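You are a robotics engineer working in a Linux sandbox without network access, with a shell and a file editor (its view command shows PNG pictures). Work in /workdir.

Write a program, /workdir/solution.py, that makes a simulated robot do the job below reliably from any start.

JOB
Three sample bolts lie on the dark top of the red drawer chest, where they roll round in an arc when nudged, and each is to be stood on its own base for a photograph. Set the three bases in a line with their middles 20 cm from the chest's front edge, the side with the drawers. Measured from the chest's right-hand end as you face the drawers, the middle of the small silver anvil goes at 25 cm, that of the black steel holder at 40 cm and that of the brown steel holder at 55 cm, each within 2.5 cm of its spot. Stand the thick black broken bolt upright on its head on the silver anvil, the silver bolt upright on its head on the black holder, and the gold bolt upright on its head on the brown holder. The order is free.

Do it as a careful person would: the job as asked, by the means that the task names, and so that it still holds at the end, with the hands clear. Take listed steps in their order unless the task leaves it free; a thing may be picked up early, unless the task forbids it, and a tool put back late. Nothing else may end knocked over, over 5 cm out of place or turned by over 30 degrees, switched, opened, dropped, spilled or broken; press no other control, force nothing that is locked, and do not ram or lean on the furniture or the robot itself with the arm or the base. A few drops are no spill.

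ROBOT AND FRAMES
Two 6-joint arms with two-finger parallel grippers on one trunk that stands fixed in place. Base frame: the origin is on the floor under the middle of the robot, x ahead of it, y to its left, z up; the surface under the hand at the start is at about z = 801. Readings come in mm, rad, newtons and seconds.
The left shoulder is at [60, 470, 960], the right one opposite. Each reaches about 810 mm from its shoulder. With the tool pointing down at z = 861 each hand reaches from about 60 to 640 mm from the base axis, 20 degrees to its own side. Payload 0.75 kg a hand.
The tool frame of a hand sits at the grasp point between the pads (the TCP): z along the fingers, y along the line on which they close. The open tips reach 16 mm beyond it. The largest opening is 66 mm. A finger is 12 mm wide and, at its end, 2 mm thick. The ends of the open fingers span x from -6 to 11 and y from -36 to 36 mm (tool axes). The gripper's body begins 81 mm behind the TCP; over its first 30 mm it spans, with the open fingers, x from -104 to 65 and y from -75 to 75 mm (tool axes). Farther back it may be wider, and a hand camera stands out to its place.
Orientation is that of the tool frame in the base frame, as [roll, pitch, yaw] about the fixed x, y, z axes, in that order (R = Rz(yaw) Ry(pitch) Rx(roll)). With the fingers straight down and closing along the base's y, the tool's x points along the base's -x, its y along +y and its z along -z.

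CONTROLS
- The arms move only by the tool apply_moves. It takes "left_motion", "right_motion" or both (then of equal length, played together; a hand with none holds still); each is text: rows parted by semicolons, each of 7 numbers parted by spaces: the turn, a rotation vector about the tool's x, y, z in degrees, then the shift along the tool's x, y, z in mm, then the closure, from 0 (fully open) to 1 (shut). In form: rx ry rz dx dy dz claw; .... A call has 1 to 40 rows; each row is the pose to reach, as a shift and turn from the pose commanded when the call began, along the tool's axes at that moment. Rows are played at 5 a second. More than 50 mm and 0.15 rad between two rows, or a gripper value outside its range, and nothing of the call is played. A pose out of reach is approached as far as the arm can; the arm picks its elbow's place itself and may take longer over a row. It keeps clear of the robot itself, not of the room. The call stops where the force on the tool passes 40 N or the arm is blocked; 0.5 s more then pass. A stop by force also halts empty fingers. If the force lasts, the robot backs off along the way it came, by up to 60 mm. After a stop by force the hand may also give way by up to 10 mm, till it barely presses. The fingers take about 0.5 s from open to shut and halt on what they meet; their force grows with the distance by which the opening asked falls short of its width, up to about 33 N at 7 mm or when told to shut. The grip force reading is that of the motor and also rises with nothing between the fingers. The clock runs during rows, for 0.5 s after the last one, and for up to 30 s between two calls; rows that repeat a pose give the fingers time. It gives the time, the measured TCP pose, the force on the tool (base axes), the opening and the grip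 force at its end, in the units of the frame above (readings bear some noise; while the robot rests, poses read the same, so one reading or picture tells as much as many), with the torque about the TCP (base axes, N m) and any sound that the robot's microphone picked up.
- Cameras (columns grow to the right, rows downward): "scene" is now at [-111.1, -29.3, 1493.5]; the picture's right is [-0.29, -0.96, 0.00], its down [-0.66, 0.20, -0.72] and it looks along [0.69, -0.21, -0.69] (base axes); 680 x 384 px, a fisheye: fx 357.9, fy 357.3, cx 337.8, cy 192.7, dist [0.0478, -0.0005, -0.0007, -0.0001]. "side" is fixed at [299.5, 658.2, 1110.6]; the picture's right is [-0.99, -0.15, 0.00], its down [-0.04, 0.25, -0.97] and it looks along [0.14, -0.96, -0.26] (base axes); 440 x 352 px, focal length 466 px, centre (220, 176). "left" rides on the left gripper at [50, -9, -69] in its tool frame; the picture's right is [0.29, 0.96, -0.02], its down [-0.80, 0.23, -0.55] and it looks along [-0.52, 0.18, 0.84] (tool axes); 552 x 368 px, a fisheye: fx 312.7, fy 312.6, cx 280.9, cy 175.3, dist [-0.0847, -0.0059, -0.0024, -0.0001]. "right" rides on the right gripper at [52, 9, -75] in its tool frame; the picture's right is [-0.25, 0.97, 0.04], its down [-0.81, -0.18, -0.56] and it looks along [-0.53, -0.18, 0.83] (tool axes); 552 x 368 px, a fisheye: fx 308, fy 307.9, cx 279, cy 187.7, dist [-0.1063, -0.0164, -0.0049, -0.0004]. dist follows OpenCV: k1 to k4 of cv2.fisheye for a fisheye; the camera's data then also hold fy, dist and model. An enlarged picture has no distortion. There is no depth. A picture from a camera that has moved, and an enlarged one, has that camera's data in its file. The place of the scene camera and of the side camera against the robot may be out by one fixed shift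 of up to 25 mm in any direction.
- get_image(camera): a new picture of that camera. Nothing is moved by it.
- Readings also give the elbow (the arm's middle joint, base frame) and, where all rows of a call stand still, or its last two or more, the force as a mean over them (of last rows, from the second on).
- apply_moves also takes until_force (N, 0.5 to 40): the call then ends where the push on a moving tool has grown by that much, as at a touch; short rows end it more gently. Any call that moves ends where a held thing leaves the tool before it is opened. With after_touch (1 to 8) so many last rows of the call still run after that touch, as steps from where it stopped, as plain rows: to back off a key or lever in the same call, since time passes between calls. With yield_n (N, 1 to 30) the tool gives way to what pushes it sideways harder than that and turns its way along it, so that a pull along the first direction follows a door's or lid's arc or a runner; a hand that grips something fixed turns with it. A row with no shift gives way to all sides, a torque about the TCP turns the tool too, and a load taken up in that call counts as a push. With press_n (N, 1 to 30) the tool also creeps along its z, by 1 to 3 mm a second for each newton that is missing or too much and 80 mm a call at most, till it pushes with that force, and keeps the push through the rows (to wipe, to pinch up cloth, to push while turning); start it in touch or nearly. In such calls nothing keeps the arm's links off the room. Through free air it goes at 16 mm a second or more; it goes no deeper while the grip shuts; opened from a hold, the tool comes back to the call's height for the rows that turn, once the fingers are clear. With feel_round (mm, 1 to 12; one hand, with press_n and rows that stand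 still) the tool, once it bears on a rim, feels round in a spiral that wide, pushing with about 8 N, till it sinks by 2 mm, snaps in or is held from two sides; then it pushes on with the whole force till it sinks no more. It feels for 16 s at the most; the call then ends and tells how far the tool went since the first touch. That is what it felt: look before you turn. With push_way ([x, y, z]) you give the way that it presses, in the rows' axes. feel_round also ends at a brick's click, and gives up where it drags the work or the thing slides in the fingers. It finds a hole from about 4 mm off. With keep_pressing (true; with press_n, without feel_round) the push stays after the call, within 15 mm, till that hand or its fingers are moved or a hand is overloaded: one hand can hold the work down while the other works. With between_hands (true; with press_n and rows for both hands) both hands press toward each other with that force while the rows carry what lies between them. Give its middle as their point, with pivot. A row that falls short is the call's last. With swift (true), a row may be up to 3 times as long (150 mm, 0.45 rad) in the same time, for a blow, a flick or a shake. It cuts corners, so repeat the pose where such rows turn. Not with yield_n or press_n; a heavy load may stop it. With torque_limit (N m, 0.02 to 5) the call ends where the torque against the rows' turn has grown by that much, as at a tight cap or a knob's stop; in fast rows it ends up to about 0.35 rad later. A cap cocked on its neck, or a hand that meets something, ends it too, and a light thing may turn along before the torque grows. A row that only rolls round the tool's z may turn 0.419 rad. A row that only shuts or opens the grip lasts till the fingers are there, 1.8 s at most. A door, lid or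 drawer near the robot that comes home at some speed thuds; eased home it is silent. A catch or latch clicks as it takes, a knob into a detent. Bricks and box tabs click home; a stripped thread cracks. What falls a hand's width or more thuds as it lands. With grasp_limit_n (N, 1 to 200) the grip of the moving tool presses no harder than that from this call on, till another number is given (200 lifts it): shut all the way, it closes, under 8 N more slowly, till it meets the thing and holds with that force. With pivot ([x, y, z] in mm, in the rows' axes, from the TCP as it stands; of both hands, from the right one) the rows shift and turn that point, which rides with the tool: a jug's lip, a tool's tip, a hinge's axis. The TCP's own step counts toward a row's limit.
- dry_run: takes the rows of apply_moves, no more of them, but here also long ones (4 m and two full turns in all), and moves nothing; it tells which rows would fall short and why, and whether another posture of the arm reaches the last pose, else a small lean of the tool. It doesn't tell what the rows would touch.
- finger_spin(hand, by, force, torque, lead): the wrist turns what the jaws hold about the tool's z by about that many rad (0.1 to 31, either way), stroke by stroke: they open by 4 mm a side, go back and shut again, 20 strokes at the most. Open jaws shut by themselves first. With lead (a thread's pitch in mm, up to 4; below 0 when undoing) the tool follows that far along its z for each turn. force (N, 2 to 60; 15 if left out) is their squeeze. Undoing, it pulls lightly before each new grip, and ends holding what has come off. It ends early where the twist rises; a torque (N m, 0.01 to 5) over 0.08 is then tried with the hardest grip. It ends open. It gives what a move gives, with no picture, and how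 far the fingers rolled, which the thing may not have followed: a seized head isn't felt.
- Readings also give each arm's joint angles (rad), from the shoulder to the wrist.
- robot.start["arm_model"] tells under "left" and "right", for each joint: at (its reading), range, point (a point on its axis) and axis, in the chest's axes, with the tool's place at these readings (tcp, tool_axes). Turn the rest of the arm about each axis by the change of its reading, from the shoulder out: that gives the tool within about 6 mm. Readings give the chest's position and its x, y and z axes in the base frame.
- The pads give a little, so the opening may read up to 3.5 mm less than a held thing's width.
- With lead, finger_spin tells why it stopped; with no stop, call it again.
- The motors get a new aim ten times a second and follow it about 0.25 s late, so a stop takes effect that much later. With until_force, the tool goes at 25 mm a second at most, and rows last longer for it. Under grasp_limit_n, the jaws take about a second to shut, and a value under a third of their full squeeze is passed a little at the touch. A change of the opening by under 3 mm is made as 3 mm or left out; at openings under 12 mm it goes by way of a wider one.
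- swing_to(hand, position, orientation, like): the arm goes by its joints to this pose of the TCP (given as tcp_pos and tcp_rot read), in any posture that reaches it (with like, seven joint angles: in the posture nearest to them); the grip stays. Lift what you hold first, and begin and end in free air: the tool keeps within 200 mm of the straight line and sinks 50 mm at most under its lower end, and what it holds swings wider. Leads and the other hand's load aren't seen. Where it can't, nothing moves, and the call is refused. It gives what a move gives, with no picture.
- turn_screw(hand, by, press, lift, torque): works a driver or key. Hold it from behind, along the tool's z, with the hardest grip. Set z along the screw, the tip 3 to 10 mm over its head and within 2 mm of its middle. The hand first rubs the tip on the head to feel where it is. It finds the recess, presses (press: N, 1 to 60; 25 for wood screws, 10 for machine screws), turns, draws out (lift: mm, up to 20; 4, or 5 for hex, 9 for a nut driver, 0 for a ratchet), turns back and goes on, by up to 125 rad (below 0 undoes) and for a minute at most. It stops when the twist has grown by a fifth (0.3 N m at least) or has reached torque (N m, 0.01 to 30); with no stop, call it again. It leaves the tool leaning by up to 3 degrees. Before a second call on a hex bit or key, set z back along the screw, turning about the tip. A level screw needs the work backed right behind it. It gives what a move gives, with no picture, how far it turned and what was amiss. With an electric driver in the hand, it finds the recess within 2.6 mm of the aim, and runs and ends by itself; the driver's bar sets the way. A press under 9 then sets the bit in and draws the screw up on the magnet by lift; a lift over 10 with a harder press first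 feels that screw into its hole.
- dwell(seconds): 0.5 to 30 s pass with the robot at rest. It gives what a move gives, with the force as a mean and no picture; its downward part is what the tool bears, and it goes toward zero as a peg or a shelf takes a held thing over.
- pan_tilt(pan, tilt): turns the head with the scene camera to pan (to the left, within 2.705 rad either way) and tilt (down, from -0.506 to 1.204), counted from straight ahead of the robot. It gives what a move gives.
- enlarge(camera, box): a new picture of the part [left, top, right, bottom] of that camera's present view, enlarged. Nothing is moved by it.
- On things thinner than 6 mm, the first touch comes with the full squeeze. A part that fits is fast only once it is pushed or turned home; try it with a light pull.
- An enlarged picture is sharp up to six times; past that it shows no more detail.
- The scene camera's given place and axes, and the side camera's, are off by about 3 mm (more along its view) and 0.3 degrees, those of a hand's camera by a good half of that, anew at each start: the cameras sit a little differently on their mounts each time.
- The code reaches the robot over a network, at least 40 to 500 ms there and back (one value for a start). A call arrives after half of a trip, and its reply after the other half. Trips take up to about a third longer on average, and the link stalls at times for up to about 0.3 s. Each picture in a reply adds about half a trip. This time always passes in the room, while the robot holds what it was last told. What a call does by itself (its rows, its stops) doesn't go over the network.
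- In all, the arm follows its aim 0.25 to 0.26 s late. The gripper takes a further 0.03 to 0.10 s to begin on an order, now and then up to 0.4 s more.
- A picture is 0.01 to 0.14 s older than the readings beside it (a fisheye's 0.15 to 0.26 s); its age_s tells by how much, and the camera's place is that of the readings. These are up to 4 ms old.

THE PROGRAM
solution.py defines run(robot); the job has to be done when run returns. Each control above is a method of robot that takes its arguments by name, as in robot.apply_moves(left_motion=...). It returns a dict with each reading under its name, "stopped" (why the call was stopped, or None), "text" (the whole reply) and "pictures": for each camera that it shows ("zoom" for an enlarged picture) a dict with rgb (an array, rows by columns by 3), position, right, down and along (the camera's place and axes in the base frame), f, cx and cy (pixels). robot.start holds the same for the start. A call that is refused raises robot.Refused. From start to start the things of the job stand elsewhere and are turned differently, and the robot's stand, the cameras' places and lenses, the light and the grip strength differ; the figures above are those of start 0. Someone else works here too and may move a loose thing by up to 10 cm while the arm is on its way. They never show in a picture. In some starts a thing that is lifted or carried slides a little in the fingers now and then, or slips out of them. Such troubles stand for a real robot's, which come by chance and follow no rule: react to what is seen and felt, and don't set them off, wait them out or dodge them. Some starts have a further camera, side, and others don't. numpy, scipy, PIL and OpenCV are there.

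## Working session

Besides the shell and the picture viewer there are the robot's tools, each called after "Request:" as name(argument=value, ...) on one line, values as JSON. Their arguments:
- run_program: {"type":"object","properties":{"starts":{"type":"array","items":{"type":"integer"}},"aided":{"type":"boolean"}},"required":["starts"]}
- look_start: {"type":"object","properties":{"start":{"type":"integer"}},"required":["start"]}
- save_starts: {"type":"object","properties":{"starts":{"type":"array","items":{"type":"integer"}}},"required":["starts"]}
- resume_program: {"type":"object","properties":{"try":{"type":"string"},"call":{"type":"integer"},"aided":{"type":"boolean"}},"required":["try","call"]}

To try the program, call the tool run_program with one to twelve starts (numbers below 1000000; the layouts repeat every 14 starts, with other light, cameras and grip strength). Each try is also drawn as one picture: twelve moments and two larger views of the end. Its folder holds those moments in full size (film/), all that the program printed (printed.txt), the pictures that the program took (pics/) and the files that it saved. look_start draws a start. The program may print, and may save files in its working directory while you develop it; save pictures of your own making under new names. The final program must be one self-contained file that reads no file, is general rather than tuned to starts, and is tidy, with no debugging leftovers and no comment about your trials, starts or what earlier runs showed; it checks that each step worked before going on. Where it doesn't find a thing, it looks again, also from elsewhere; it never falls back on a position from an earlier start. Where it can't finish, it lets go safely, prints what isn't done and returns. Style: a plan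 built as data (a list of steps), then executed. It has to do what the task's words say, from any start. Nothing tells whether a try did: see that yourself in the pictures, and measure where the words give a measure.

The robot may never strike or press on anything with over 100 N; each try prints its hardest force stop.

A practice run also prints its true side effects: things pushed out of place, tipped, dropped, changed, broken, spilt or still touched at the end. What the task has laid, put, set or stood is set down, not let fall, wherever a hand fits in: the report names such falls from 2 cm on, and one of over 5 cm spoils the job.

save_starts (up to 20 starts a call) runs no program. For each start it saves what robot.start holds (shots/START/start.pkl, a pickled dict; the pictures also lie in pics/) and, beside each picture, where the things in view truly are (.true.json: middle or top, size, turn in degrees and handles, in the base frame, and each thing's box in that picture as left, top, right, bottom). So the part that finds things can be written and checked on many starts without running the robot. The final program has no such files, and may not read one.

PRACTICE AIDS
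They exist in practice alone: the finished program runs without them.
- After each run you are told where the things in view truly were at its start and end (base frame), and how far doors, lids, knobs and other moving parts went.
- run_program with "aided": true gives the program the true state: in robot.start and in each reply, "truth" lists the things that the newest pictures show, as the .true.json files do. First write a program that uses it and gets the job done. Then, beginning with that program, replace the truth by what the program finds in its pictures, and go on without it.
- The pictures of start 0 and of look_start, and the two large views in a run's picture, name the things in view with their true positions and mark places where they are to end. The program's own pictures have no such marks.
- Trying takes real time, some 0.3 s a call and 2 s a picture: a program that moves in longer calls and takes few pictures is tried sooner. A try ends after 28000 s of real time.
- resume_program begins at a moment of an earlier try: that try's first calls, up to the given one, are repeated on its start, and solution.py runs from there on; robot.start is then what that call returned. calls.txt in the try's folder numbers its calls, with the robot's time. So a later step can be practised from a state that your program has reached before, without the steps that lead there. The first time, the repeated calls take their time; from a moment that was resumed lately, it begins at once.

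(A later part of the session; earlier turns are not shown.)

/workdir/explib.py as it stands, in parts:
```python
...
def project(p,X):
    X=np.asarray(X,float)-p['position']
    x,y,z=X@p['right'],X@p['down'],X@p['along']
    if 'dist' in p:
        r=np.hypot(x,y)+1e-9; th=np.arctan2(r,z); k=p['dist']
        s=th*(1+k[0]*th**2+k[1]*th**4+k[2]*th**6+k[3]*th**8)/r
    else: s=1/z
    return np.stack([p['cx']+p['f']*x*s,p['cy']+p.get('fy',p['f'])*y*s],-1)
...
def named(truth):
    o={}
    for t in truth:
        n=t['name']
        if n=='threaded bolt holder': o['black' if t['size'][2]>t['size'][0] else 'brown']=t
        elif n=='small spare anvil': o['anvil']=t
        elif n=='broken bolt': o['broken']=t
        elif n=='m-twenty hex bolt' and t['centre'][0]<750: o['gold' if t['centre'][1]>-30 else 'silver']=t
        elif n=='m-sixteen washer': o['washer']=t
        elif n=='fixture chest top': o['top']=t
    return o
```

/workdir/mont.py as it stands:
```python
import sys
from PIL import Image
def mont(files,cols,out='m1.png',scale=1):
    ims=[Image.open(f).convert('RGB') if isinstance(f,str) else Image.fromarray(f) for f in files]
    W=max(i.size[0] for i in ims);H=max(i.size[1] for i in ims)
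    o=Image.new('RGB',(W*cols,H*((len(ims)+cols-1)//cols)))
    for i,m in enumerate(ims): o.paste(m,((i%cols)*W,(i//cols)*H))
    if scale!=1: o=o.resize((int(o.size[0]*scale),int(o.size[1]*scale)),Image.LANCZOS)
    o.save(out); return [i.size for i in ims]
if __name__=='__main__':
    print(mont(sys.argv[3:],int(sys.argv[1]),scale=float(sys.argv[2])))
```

```bash
cd /workdir; python3 - <<'E'
import pickle,numpy as np,cv2
from mont import mont
L=pickle.load(open('runs/003_start0/log.pkl','rb'))
ims=[cv2.resize(L[i][2]['pictures']['zoom']['rgb'][190:490,190:490],None,fx=1.7,fy=1.7,interpolation=cv2.INTER_CUBIC) for i in range(8,14)]
mont(ims,3)
print([(i,n,k.get('camera')) for i,(n,k,r,l) in enumerate(L) if r['pictures']])
ims=[list(L[i][2]['pictures'].values())[0]['rgb'] for i in (76,77,84,90,91,23)]
mont([cv2.resize(m,(520,520)) for m in ims],3,'m2.png')
E
```

```text
[(0, 'start', None), (4, 'get_image', 'scene'), (5, 'enlarge', 'scene'), (6, 'enlarge', 'scene'), (7, 'enlarge', 'scene'), (8, 'enlarge', 'scene'), (9, 'enlarge', 'scene'), (10, 'enlarge', 'scene'), (11, 'enlarge', 'scene'), (12, 'enlarge', 'scene'), (13, 'enlarge', 'scene'), (16, 'get_image', 'right'), (17, 'enlarge', 'right'), (19, 'get_image', 'right'), (20, 'enlarge', 'right'), (22, 'get_image', 'right'), (23, 'enlarge', 'right'), (24, 'enlarge', 'side'), (27, 'get_image', 'right'), (28, 'enlarge', 'right'), (30, 'get_image', 'right'), (31, 'enlarge', 'right'), (33, 'get_image', 'right'), (34, 'enlarge', 'right'), (35, 'enlarge', 'side'), (38, 'get_image', 'right'), (39, 'enlarge', 'right'), (41, 'get_image', 'right'), (42, 'enlarge', 'right'), (44, 'get_image', 'right'), (45, 'enlarge', 'right'), (47, 'get_image', 'right'), (48, 'enlarge', 'right'), (49, 'enlarge', 'scene'), (52, 'get_image', 'right'),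 (53, 'enlarge', 'right'), (55, 'get_image', 'right'), (56, 'enlarge', 'right'), (58, 'get_image', 'right'), (59, 'enlarge', 'right'), (61, 'get_image', 'right'), (62, 'enlarge', 'right'), (63, 'enlarge', 'scene'), (69, 'get_image', 'left'), (70, 'enlarge', 'left'), (72, 'get_image', 'left'), (73, 'enlarge', 'left'), (75, 'get_image', 'left'), (76, 'enlarge', 'left'), (77, 'enlarge', 'side'), (80, 'get_image', 'left'), (81, 'enlarge', 'left'), (83, 'get_image', 'left'), (84, 'enlarge', 'left'), (86, 'get_image', 'left'), (87, 'enlarge', 'left'), (89, 'get_image', 'left'), (90, 'enlarge', 'left'), (91, 'enlarge', 'scene')]
```

View /workdir/m1.png

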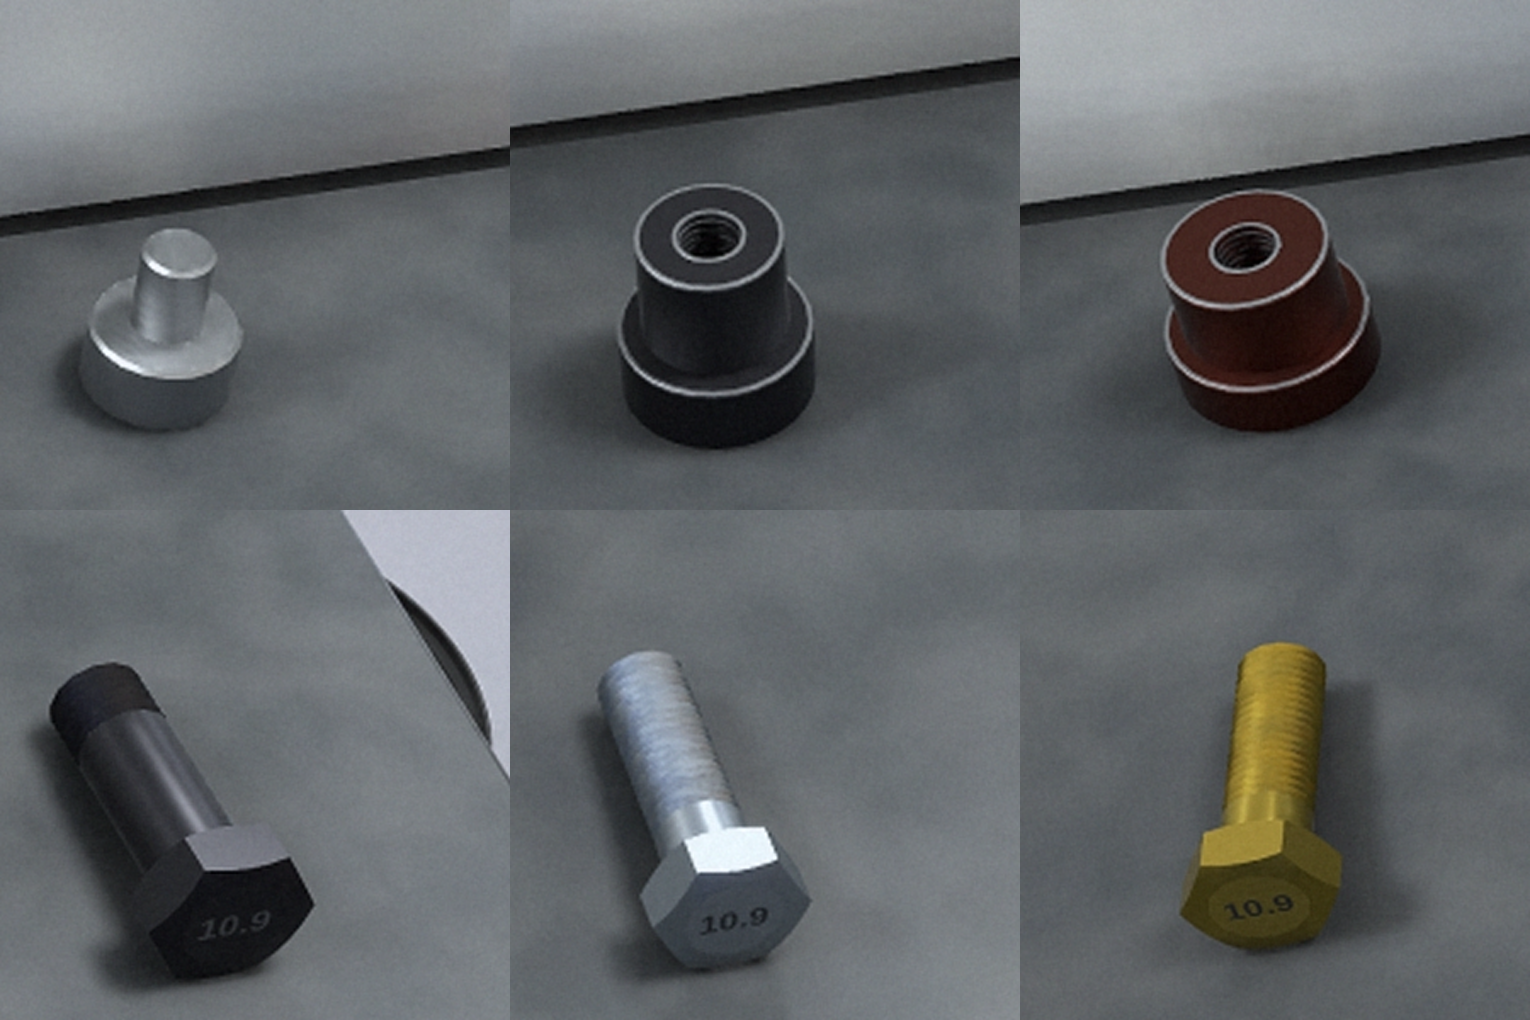

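View /workdir/m2.png

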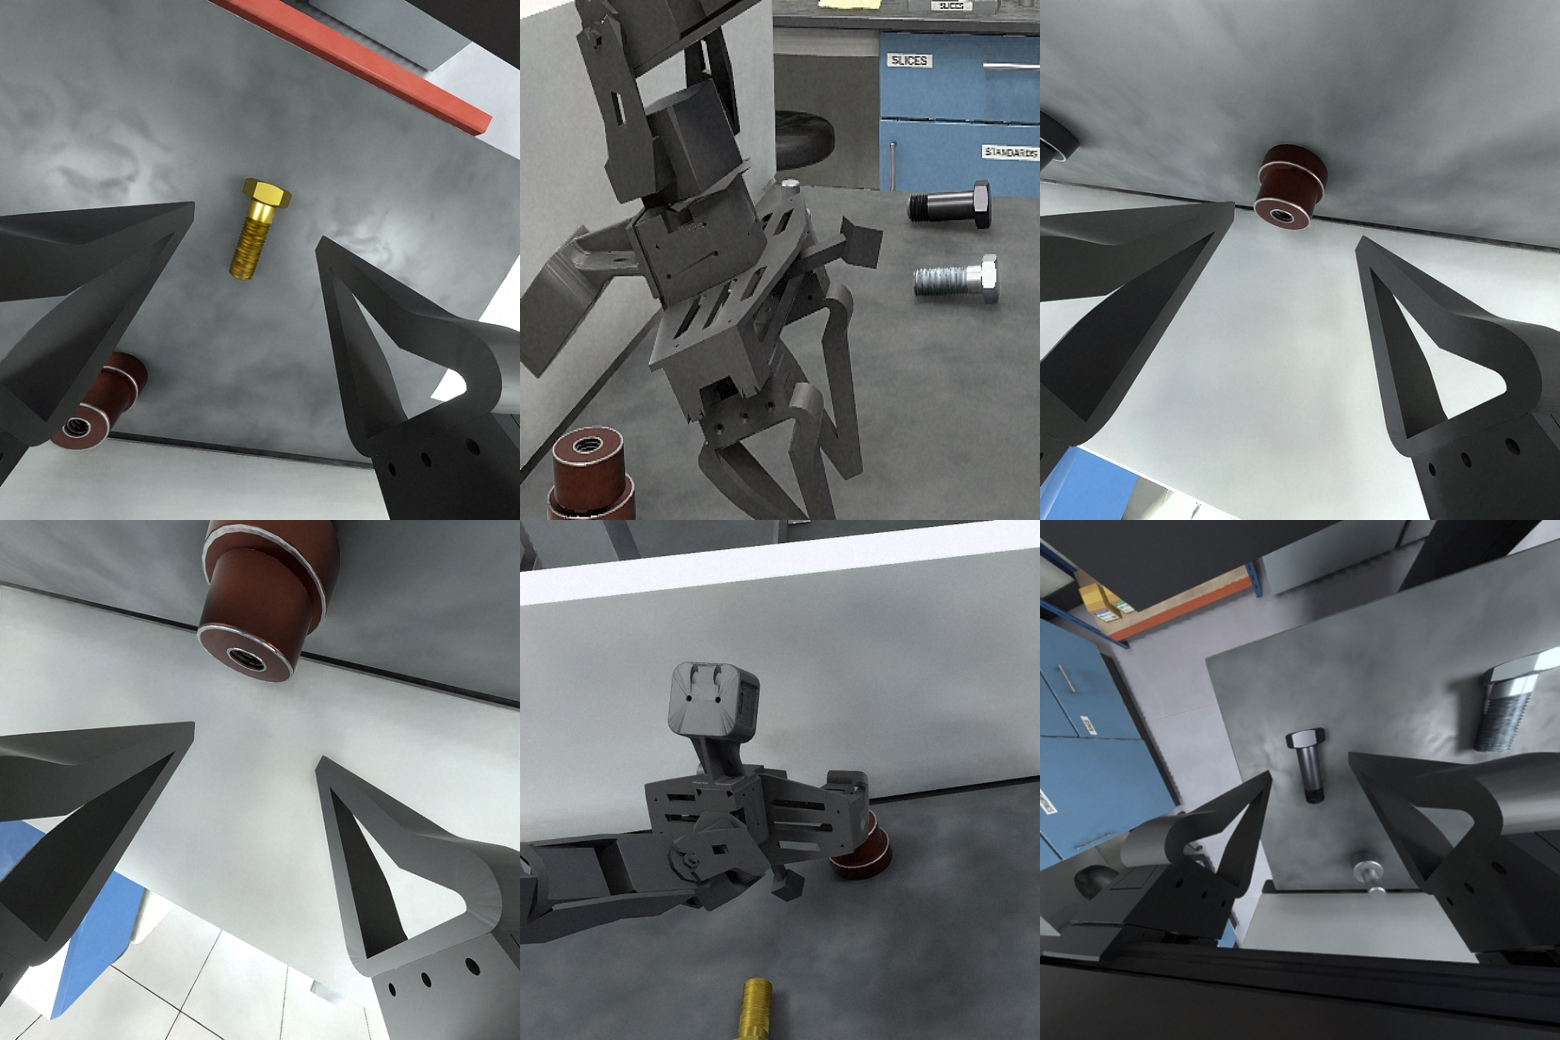

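```bash
cd /workdir; python3 - <<'E'
import pickle,numpy as np,cv2
from mont import mont
from explib import *
ims=[]
for s,idx in((0,(42,45,48)),(1,(42,45,48)),(3,(42,45,48))):
    L=pickle.load(open(f'runs/003_start{s}/log.pkl','rb'))
    for i in idx:
        p=L[i-1][2]['pictures']['right']; ims.append(p['rgb'][::-1,::-1].copy())
    for i in (5,6,7,8,17,70):
        n,k,r,l=L[i]; p=r['pictures']['zoom']
        c=L[4][2]['pictures']['scene'] if k['camera']=='scene' else L[i-1][2]['pictures'][k['camera']]
        l_,t,r_,b=k['box']
        pts=np.array([[l_,t],[r_,t],[l_,b],[r_,b],[l_,(t+b)/2],[r_,(t+b)/2],[(l_+r_)/2,t],[(l_+r_)/2,b]],float)
        K=np.array([[c['f'],0,c['cx']],[0,c['fy'],c['cy']],[0,0,1]])
        u=cv2.fisheye.undistortPoints(pts[None],K,c['dist'])[0]
        W=p['rgb'].shape[0]
        print(k['box'],'corner bounds',u.min(0).round(3),u.max(0).round(3),'zoom',np.round([-p['cx']/p['f'],-p['cy']/p['f'],(W-p['cx'])/p['f'],(W-p['cy'])/p['f']],3))
mont(ims,3)
E
```

```text
[150, 100, 530, 292] corner bounds [-0.584 -0.289] [0.601 0.311] zoom [-0.584 -0.581  0.601  0.604]
[150, 110, 350, 310] corner bounds [-0.59  -0.256] [0.035 0.369] zoom [-0.59  -0.256  0.035  0.37 ]
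[330, 90, 530, 290] corner bounds [-0.022 -0.322] [0.602 0.304] zoom [-0.023 -0.322  0.603  0.304]
[361, 104, 461, 204] corner bounds [ 0.065 -0.262] [0.363 0.033] zoom [ 0.065 -0.264  0.363  0.034]
[40, 20, 512, 348] corner bounds [-1.942 -1.363] [1.703 1.187] zoom [-2.143 -2.143  2.146  2.146]
[40, 20, 512, 348] corner bounds [-1.453 -0.871] [1.313 1.042] zoom [-1.452 -1.296  1.314  1.469]
[150, 100, 530, 292] corner bounds [-0.644 -0.338] [0.665 0.326] zoom [-0.644 -0.66   0.665  0.649]
[150, 110, 350, 310] corner bounds [-0.649 -0.3  ] [0.04 0.39] zoom [-0.649 -0.3    0.04   0.39 ]
[330, 90, 530, 290] corner bounds [-0.023 -0.374] [0.669 0.319] zoom [-0.024 -0.374  0.669  0.319]
[371, 108, 471, 208] corner bounds [ 0.103 -0.293] [0.436 0.033] zoom [ 0.103 -0.296  0.436  0.037]
[40, 20, 512, 348] corner bounds [-1000000. -1000000.] [1.289 0.974] zoom [-2.143 -2.143  2.146  2.146]
[40, 20, 512, 348] corner bounds [-1.548 -0.935] [1.313 1.086] zoom [-1.547 -1.354  1.313  1.506]
[150, 100, 530, 292] corner bounds [-0.598 -0.294] [0.614 0.32 ] zoom [-0.598 -0.593  0.615  0.619]
[150, 110, 350, 310] corner bounds [-0.605 -0.26 ] [0.036 0.38 ] zoom [-0.604 -0.26   0.036  0.38 ]
[330, 90, 530, 290] corner bounds [-0.023 -0.328] [0.615 0.313] zoom [-0.024 -0.327  0.616  0.313]
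[419, 111, 519, 211] corner bounds [ 0.235 -0.255] [0.568 0.058] zoom [ 0.235 -0.265  0.568  0.068]
[40, 20, 512, 348] corner bounds [-1.531 -1.606] [2.408 1.547] zoom [-2.143 -2.143  2.146  2.146]
[40, 20, 512, 348] corner bounds [-1.464 -0.937] [1.651 1.199] zoom [-1.463 -1.426  1.652  1.69 ]
```

View /workdir/m1.png

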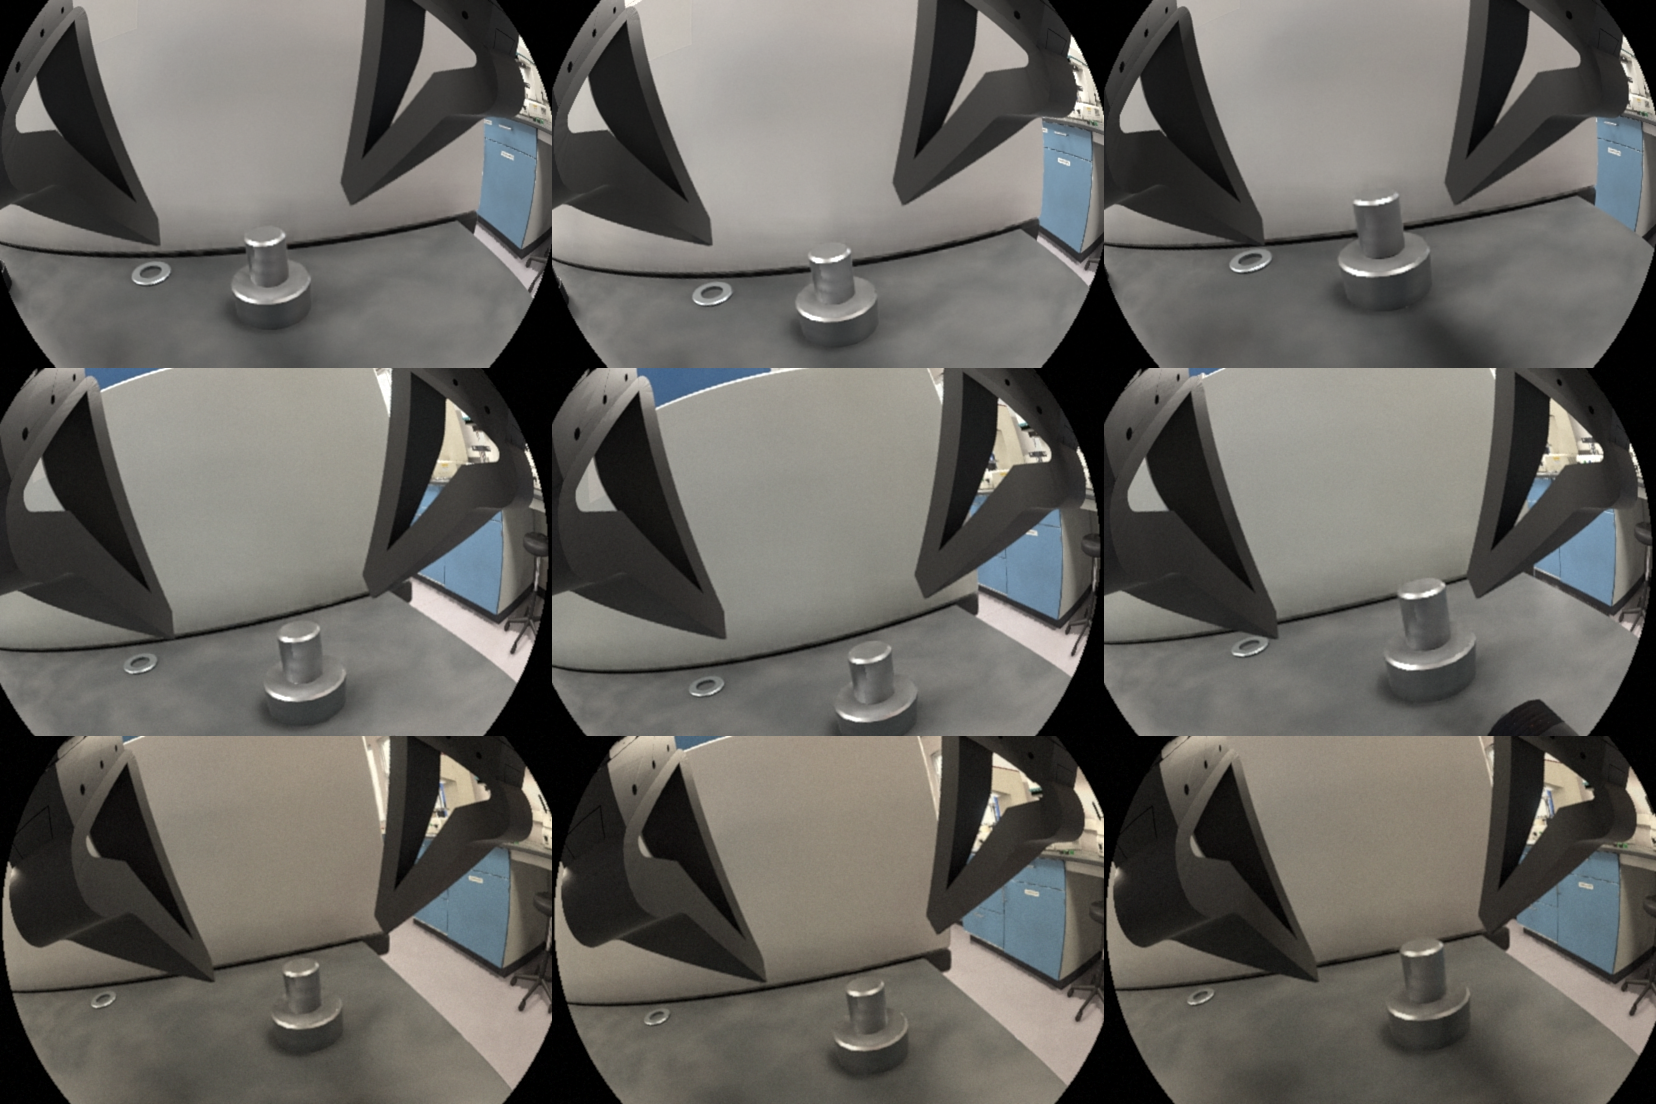

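```bash
mkdir -p /workdir/src && cd /workdir && cat > src/a_head.py <<'E'
"""Set three bases in a line on the drawer chest and stand a bolt on its head on each.

Lengths are in mm.  A pose is a 4 x 4 matrix.  A thing's z axis runs from its foot
(a bolt's head) to its top.
"""
import itertools
from collections import namedtuple

import cv2
import numpy as np
from scipy import ndimage
from scipy.spatial.transform import Rotation

UP = np.array([0.0, 0.0, 1.0])


# ---------------------------------------------------------------- geometry

def unit(v):
    return v / (np.linalg.norm(v, axis=-1, keepdims=True) + 1e-12)


def pose(position=(0, 0, 0), axes=np.eye(3)):
    result = np.eye(4)
    result[:3, :3], result[:3, 3] = axes, position
    return result


def inverse(p):
    return pose(-p[:3, :3].T @ p[:3, 3], p[:3, :3].T)


def apply(p, points):
    return np.asarray(points, float) @ p[:3, :3].T + p[:3, 3]


def spin(vector):
    return cv2.Rodrigues(np.asarray(vector, float))[0]


def spin_vector(axes):
    return Rotation.from_matrix(axes).as_rotvec()


def turn(axis, degrees):
    return spin(np.radians(degrees) * np.eye(3)["xyz".index(axis)])


def turn_between(a, b):
    """The shortest turn that takes direction a to direction b."""
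    cross = np.cross(a, b)
    return spin(unit(cross) * np.arctan2(np.linalg.norm(cross), a @ b))


def angle(a, b):
    return np.degrees(np.arccos(np.clip(unit(a) @ unit(b), -1, 1)))


def heading(v):
    return np.degrees(np.arctan2(v[1], v[0]))


def shifted(p, by):
    return pose(p[:3, 3] + by, p[:3, :3])


def turned_about(point, axes):
    return pose(point - axes @ point, axes)


E
cat > src/b_vision.py <<'E'
# ---------------------------------------------------------------- shapes

def hidden_by(planes, points, eye):
    """Which points lie behind a convex solid, given as rows [normal, offset]."""
    height = points @ planes[:, :3].T - planes[:, 3] + 0.05
    rate = (eye - points) @ planes[:, :3].T
    cross = -height / np.where(np.abs(rate) < 1e-9, 1e-9, rate)
    enter = np.where(rate < 0, cross, 0).max(axis=1)
    leave = np.where(rate >= 0, cross, 1).min(axis=1)
    return enter < leave


class Shape:
    """A stack of convex turned or six-sided parts, with sample points on its edges.

    A part is (sides, rings).  A ring is (radius, height, weight of its edge, mark),
    where mark says that the face after the ring is a bright, bare rim.
    """

    def __init__(self, *parts):
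        rows, self.solids, self.drums = [], [], []
        for index, (sides, rings) in enumerate(parts):
            rings = np.array(rings, float)
            around = np.arange(sides + 1) * 2 * np.pi / sides
            radial = np.c_[np.cos(around), np.sin(around), 0 * around]
            corners = rings[:, 0, None, None] * radial + rings[:, 1, None, None] * UP
            along = np.diff(corners, axis=1)
            rising = np.diff(corners[:, :-1] + along / 2, axis=0)
            cap = np.tile(UP, (1, sides, 1))
            normals = np.vstack([-cap, unit(np.cross(along[1:], rising)), cap])
            for i, j in itertools.product(range(len(rings)), range(sides)):
                bright = np.zeros(6)
                if rings[i, 3]:
                    bright = np.r_[unit(rising[i, j]), normals[i + 1, j]]
                elif i and rings[i - 1, 3]:
                    bright = np.r_[-unit(rising[i - 1, j]), normals[i, j]]
                edges = [(along[i, j], normals[i, j], rings[i, 2], bright)]
                if i + 1 < len(rings) and rings[i + 1, 1] - rings[i, 1] > 3:
                    edges.append((corners[i + 1, j] - corners[i, j], normals[i + 1, j - 1],
                                  0.7 * (sides == 6), np.zeros(6)))
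                for step, other, weight, mark in edges:
                    count = max(1, round(np.linalg.norm(step) / 1.5))
                    rows += [np.r_[corners[i, j] + step * (k + 0.5) / count, unit(step),
                                   normals[i + 1, j], other, mark, weight, index]
                             for k in range(count)]
            anchors = np.vstack([corners[:1, :-1], corners[:, :-1]])
            planes = np.dstack([normals, (normals * anchors).sum(axis=2)]).reshape(-1, 4)
            self.solids.append(np.unique(planes.round(4), axis=0))
            self.drums.append((rings[:, 0].max(), rings[0, 1], rings[-1, 1]))
        self.samples = np.array(rows)
        self.radius, self.length = self.drums[0][0], self.drums[-1][2]

    def edges(self, eye):
        """Points, tangents, ways to the bright side and weights of the edges in view."""
        s = self.samples
        sight = eye - s[:, :3]
        front_a = (sight * s[:, 6:9]).sum(axis=1) > 0
        front_b = (sight * s[:, 9:12]).sum(axis=1) > 0
        is_ring = np.abs(s[:, 5]) < 0.1
        weight = np.where((front_a != front_b) & ~is_ring, 1.0, s[:, 18] * (front_a | front_b))
        s, weight = s[weight > 0], weight[weight > 0]
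        for index, planes in enumerate(self.solids):
            others = s[:, 19] != index
            weight[others] *= ~hidden_by(planes, s[others, :3], eye)
        s, weight = s[weight > 0], weight[weight > 0]
        rim_seen = (unit(eye - s[:, :3]) * s[:, 15:18]).sum(axis=1) > 0.25
        return s[:, :3], s[:, 3:6], s[:, 12:15] * rim_seen[:, None], weight


def anvil_shape(foot, step, post, height, bevel):
    return Shape((36, [(foot, 0.3, 0.7, 0), (foot, step - bevel, 0.7, 0),
                       (foot - bevel, step, 0.5, 0)]),
                 (24, [(post, step, 0.5, 0), (post, height - bevel, 0.7, 0),
                       (post - bevel, height, 0.7, 0)]))


def holder_shape(foot, step, post, height, bevel, bore):
    return Shape((36, [(foot, 0.3, 1, 0), (foot, step - bevel, 0.6, 1),
                       (foot - bevel, step, 0.6, 0)]),
                 (36, [(post, step, 0, 0), (post, height - bevel, 0.6, 1),
                       (post - bevel, height, 0.6, 0), (bore + bevel, height, 0.6, 1),
                       (bore, height, 0.3, 0)]))


def bolt_shape(flats, head, shank, length):
    corner = flats / np.sqrt(3)
    return Shape((6, [(corner, 0.05 * head, 1, 0), (corner, 0.97 * head, 1, 0)]),
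                 (24, [(shank, head, 0.3, 0), (shank, length - 0.5, 1, 0)]))


SHAPES = {
    "anvil": anvil_shape(20.0, 20.0, 9.0, 45.0, 1.0),
    "black holder": holder_shape(23.0, 18.0, 17.0, 48.0, 1.0, 7.5),
    "brown holder": holder_shape(25.0, 15.0, 20.0, 40.0, 1.0, 7.5),
    "broken bolt": bolt_shape(36.0, 15.0, 12.0, 85.0),
    "silver bolt": bolt_shape(30.0, 12.5, 10.0, 72.5),
    "gold bolt": bolt_shape(30.0, 12.5, 10.0, 72.5),
}


# ---------------------------------------------------------------- pictures

def camera_axes(picture):
    return np.array([picture["right"], picture["down"], picture["along"]], float)


def project(picture, points):
    """The pixels at which a picture shows the given points."""
    local = (np.asarray(points, float) - picture["position"]) @ camera_axes(picture).T
    x, y, z = np.moveaxis(local, -1, 0)
    if "dist" in picture:
        off_axis = np.hypot(x, y) + 1e-9
        theta = np.minimum(np.arctan2(off_axis, z), 1.15)
        gain = theta * np.polyval([*picture["dist"][::-1], 1], theta ** 2) / off_axis
    else:
        gain = 1 / np.maximum(z, 1e-3)
    return np.stack([picture["cx"] + picture["f"] * gain * x,
                     picture["cy"] + picture.get("fy", picture["f"]) * gain * y], axis=-1)


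def sample(image, pixels, border=cv2.BORDER_REPLICATE):
    return cv2.remap(image, pixels.astype(np.float32), None, cv2.INTER_LINEAR, borderMode=border)


def within(image, pixels, margin=0):
    size = np.array(image.shape[1::-1]) - 1
    return ((pixels >= margin) & (pixels <= size - margin)).all(axis=-1)


class View:
    """A picture redrawn as if aimed at a point, at so many pixels a mm there."""

    def __init__(self, picture, centre, reach, density, screens=()):
        self.eye, self.density, self.screens = np.array(picture["position"]), density, screens
        axes = Rotation.from_matrix(camera_axes(picture)).as_matrix()
        self.axes = axes @ turn_between(axes[2], unit(centre - self.eye)).T
        self.f = density * np.linalg.norm(centre - self.eye)
        self.half = int(reach * density)
        grid = np.dstack(np.meshgrid(*[np.arange(2 * self.half + 1.0)] * 2))
        source = project(picture, self.eye + 100 * self.rays(grid))
        shrink = np.linalg.norm(source[self.half, self.half + 1] - source[self.half, self.half])
        image = picture["rgb"].astype(np.float32)
        image = cv2.GaussianBlur(image, (0, 0), max(0.5, 0.45 * shrink))
        self.rgb = sample(image, source)
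        self.valid = ndimage.binary_erosion(within(image, source, 1), iterations=2)
        smooth = cv2.GaussianBlur(self.rgb, (0, 0), 0.8)
        self.gx = cv2.Sobel(smooth, -1, 1, 0, scale=1 / 8) * self.valid[..., None]
        self.gy = cv2.Sobel(smooth, -1, 0, 1, scale=1 / 8) * self.valid[..., None]
        size = np.sqrt((self.gx ** 2 + self.gy ** 2).mean(axis=2))[self.valid]
        self.grain = 0.4 + 2.5 * (np.percentile(size, 35) if size.size else 1)

    def rays(self, pixels):
        flat = (pixels - self.half) / self.f
        return unit(np.concatenate([flat, np.ones_like(flat[..., :1])], axis=-1) @ self.axes)

    def pixels(self, points):
        local = (points - self.eye) @ self.axes.T
        return self.half + self.f * local[..., :2] / np.maximum(local[..., 2:], 1e-3)

    def shows(self, points):
        pixels = self.pixels(points)
        shown = within(self.rgb, pixels)
        column, row = pixels[shown].round().astype(int).T
        shown[shown] = self.valid[row, column]
        for planes in self.screens:
            shown &= ~hidden_by(planes, points, self.eye)
        return shown

    def outline(self, shape, place, size):
        """A shape's edges here: points, normals, polarity, weights and the share in view."""
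        points, tangents, bright, weight = shape.edges(apply(inverse(place), self.eye) / size)
        points = apply(place, size * points)
        pixels = self.pixels(points)
        tangents = self.pixels(points + tangents @ place[:3, :3].T) - pixels
        weight = weight * np.minimum(1, np.linalg.norm(tangents, axis=1) / self.density)
        normals = unit(tangents[:, ::-1] * [1, -1])
        to_bright = self.pixels(points + bright @ place[:3, :3].T) - pixels
        polarity = np.sign((to_bright * normals).sum(axis=1).round(3))
        keep = self.shows(points)
        share = weight[keep].sum() / (weight.sum() + 1e-9)
        return points[keep], normals[keep], polarity[keep], weight[keep], share

    def contrast(self, gx, gy, nx, ny, polarity=0):
        """How steeply the picture changes across an edge, less its change along it."""
        across, along = gx * nx + gy * ny, gy * nx - gx * ny
        steep = np.sqrt((across ** 2).mean(axis=-1))
        steep = np.where(polarity * across.sum(axis=-1) < 0, 0.1 * steep, steep)
        return np.maximum(steep - 1.5 * np.sqrt((along ** 2).mean(axis=-1)), 0)

    def nearest_edges(self, pixels, normals, polarity, window):
        """For each edge point: how far off the likeliest edge is, and how clear it is."""
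        steps = np.arange(-np.ceil(2 * window) - 1, np.ceil(2 * window) + 2)
        lines = pixels[:, None] + normals[:, None] * steps[:, None]
        steep = self.contrast(sample(self.gx, lines), sample(self.gy, lines),
                              normals[:, :1, None], normals[:, 1:, None], polarity[:, None])
        before, here, after = steep[:, :-2], steep[:, 1:-1], steep[:, 2:]
        offset = steps[1:-1] + np.clip(
            0.5 * (after - before) / np.maximum(2 * here - before - after, 1e-6), -0.5, 0.5)
        clear = here ** 2 / (here ** 2 + self.grain ** 2) * (here >= before) * (here > after)
        merit = clear * here ** 0.2 * np.exp(-0.5 * (offset / window) ** 2)
        best = np.arange(len(pixels)), merit.argmax(axis=1)
        return offset[best], clear[best]

    def edge_maps(self, cell):
        """For twelve directions: how clear an edge lies in each square of cell pixels."""
        maps = []
        for direction in np.arange(12) * np.pi / 12:
            steep = self.contrast(self.gx, self.gy, np.float32(np.cos(direction)),
                                  np.float32(np.sin(direction)))
            clear = (steep ** 2 / (steep ** 2 + self.grain ** 2)).astype(np.float32)
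            clear = cv2.dilate(clear, np.ones((cell | 1, cell | 1), np.uint8))
            maps.append(cv2.GaussianBlur(clear, (0, 0), 0.5 * cell)[::cell, ::cell])
        maps = np.array(maps)
        return maps - 0.6 * maps.mean(axis=0)


Fit = namedtuple("Fit", "place size score share")


def refine(view, shape, place, size, freedoms, windows=(3, 2, 2, 1.2, 1.2, 0.7, 0.7, 0.5, 0.5)):
    """Draw a shape's edges onto those of the view.

    Each row of freedoms is a way in which the thing may be off, at its likely size:
    a shift (3), a turn about its middle (3) and a growth about its foot (1).
    """
    spent = np.zeros(len(freedoms))
    for window in (*windows, None):
        points, normals, polarity, weight, share = view.outline(shape, place, size)
        if len(points) < 20:
            return Fit(place, size, 0.0, 0.0)
        pixels = view.pixels(points)
        offset, clear = view.nearest_edges(pixels, normals, polarity,
                                           max(1.0, (window or windows[-1]) * view.density))
        if window is None:
            near = np.exp(-0.5 * (offset / max(0.8, 0.5 * view.density)) ** 2)
            return Fit(place, size, (weight * clear * near).sum() / weight.sum(), share)
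        middle = apply(place, UP * size * shape.length / 2)
        flow = (freedoms[:, None, :3] + np.cross(freedoms[:, None, 3:6], points - middle)
                + freedoms[:, None, 6:] * (points - place[:3, 3]))
        slopes = ((view.pixels(points + 0.01 * flow) - pixels) * normals).sum(axis=2).T * 100
        spread, step = max(0.5, 0.6 * window * view.density), 0 * spent
        for _ in range(3):
            trust = 0.3 * weight * clear / (spread ** 2 + (offset - slopes @ step) ** 2)
            step = np.linalg.solve((slopes.T * trust) @ slopes + np.eye(len(spent)),
                                   (slopes.T * trust) @ offset - spent)
        spent += step
        change = step @ freedoms
        place = shifted(turned_about(middle, spin(change[3:6])) @ place, change[:3])
        size *= 1 + change[6]


def freedoms(shift=(0, 0, 0), degrees=(0, 0, 0), growth=0, axes=np.eye(3)):
    rows = np.diag([*shift, *np.radians(degrees), growth])
    rows[:, :3], rows[:, 3:6] = rows[:, :3] @ axes.T, rows[:, 3:6] @ axes.T
    return rows[np.abs(rows).sum(axis=1) > 0]


def slide(view, maps, cell, shape, place, size, reach, count=2):
    """Slide a shape's outline over the view: the best (merit, ray through its middle)."""
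    points, normals, _, weight, _ = view.outline(shape, place, size)
    if len(points) < 20:
        return []
    span = int(reach * view.density / cell)
    cells = (view.pixels(points) / cell).round().astype(int)
    bins = (np.arctan2(normals[:, 1], normals[:, 0]) * 12 / np.pi).round().astype(int) % 12
    padded = np.pad(maps, ((0, 0), (span, span + 2), (span, span + 2)))
    merit = np.zeros((2 * span + 1, 2 * span + 1), np.float32)
    for (column, row), direction, share in zip(cells, bins, (weight / weight.sum()).tolist()):
        merit += share * padded[direction, row:row + 2 * span + 1, column:column + 2 * span + 1]
    peaks = np.argwhere(merit == cv2.dilate(merit, np.ones((5, 5), np.uint8)))
    peaks = peaks[np.argsort(-merit[tuple(peaks.T)])[:count]]
    middle = view.pixels(apply(place, UP * size * shape.length / 2))
    return [(merit[tuple(p)], view.rays(middle + cell * (p[::-1] - span))) for p in peaks]


E
cat > dev.py <<'E'
import glob,pickle,sys,time
exec(''.join(open(f).read() for f in sorted(glob.glob('/workdir/src/*.py'))))
from mont import mont
from explib import named
np.set_printoptions(precision=2,suppress=True,linewidth=200)
NM={'anvil':'anvil','black':'black holder','brown':'brown holder','broken':'broken bolt','silver':'silver bolt','gold':'gold bolt'}
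def draw(view,items,out=400,text=''):
    k=out/view.rgb.shape[0]
    im=cv2.resize(np.clip(view.rgb*1.2,0,255).astype(np.uint8),(out,out),interpolation=cv2.INTER_CUBIC)
    for shape,place,size,col in items:
        P=view.outline(shape,place,size)[0]
        for u in (view.pixels(P)+0.5)*k-0.5: cv2.circle(im,tuple(int(a) for a in (u*16).round()),10,col,-1,cv2.LINE_AA,4)
    cv2.putText(im,text,(3,14),0,0.45,(255,255,0),1,cv2.LINE_AA)
    return im
def truepose(n,t,z):
    c=np.array(t['centre'],float); sh=SHAPES[NM[n]]
    if 'bolt' in NM[n]:
        R=turn('z',t['yaw']+90)@turn('y',95)@turn('z',30)
        return pose(c-R[:,2]*sh.length/2,R),1.0
    return pose([c[0],c[1],z]),(t['size'][0]+t['size'][2])/(2*sh.radius+sh.length)
E
cat > t1.py <<'E'
from dev import *
ims=[]
for s in (0,1,3):
    L=pickle.load(open(f'runs/003_start{s}/log.pkl','rb')); T=named(L[4][2]['truth']); z=T['top']['top'][2]
    for i,n in enumerate(NM):
        p=L[8+i][2]['pictures']['zoom']; sh=SHAPES[NM[n]]; P,size=truepose(n,T[n],z); mid=apply(P,UP*size*sh.length/2)
        t0=time.time()
        v=View(p,mid,90,2.2); maps=v.edge_maps(3)
        m,ray=slide(v,maps,3,sh,P,size,40)[0]
        P1=shifted(P,v.eye+ray*(mid[2]-v.eye[2])/ray[2]-mid)
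        f=refine(v,sh,P1,size,freedoms((10,10,0),(0,0,10*('bolt' in NM[n])),0.05))
        print(s,n,'%.2f'%m,'score %.2f'%f.score,'size %.3f'%(f.size/size),apply(f.place,UP*f.size*sh.length/2)-mid,'%.2f'%(time.time()-t0),'grain %.2f'%v.grain)
        v=View(p,apply(f.place,UP*f.size*sh.length/2),45 if 'bolt' in NM[n] else 35,5)
        if s!=1: ims.append(draw(v,[(sh,f.place,f.size,(0,255,0))],380))
mont(ims,4)
E
python3 t1.py
```

```text
0 anvil 0.55 score 0.56 size 0.987 [-11.3   20.1   -0.29] 0.14 grain 1.84
0 black 0.66 score 0.74 size 0.963 [-10.76  14.51  -0.88] 0.14 grain 1.80
0 brown 0.68 score 0.74 size 0.962 [-12.42  10.09  -0.77] 0.13 grain 1.83
0 broken 0.46 score 0.52 size 0.979 [-7.25 21.48  0.08] 0.12 grain 1.72
0 silver 0.54 score 0.65 size 0.968 [-7.85 17.04  0.1 ] 0.13 grain 1.67
0 gold 0.58 score 0.64 size 0.966 [-9.75  8.5   0.11] 0.12 grain 1.70
1 anvil 0.59 score 0.56 size 0.981 [ -1.09 -17.99  -0.43] 0.13 grain 1.44
1 black 0.68 score 0.76 size 0.980 [ -1.46 -21.12  -0.5 ] 0.13 grain 1.31
1 brown 0.71 score 0.76 size 0.977 [ -2.46 -22.63  -0.48] 0.14 grain 1.36
1 broken 0.48 score 0.55 size 0.952 [ -1.74 -18.2    0.18] 0.13 grain 1.28
1 silver 0.58 score 0.69 size 0.987 [ -2.01 -19.38   0.04] 0.13 grain 1.25
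1 gold 0.61 score 0.71 size 0.983 [ -3.07 -23.37   0.05] 0.13 grain 1.28
3 anvil 0.58 score 0.56 size 0.969 [-31.73  11.14  -0.67] 0.13 grain 2.10
3 black 0.69 score 0.73 size 0.965 [-30.87  -0.95  -0.87] 0.13 grain 2.04
3 brown 0.69 score 0.74 size 0.960 [-33.53  -4.89  -0.83] 0.13 grain 2.14
3 broken 0.43 score 0.42 size 0.928 [-31.06  10.23   0.27] 0.13 grain 2.08
3 silver 0.55 score 0.60 size 0.966 [-29.65   5.79   0.11] 0.13 grain 1.98
3 gold 0.55 score 0.59 size 0.964 [-32.08  -5.     0.11] 0.13 grain 2.04
```

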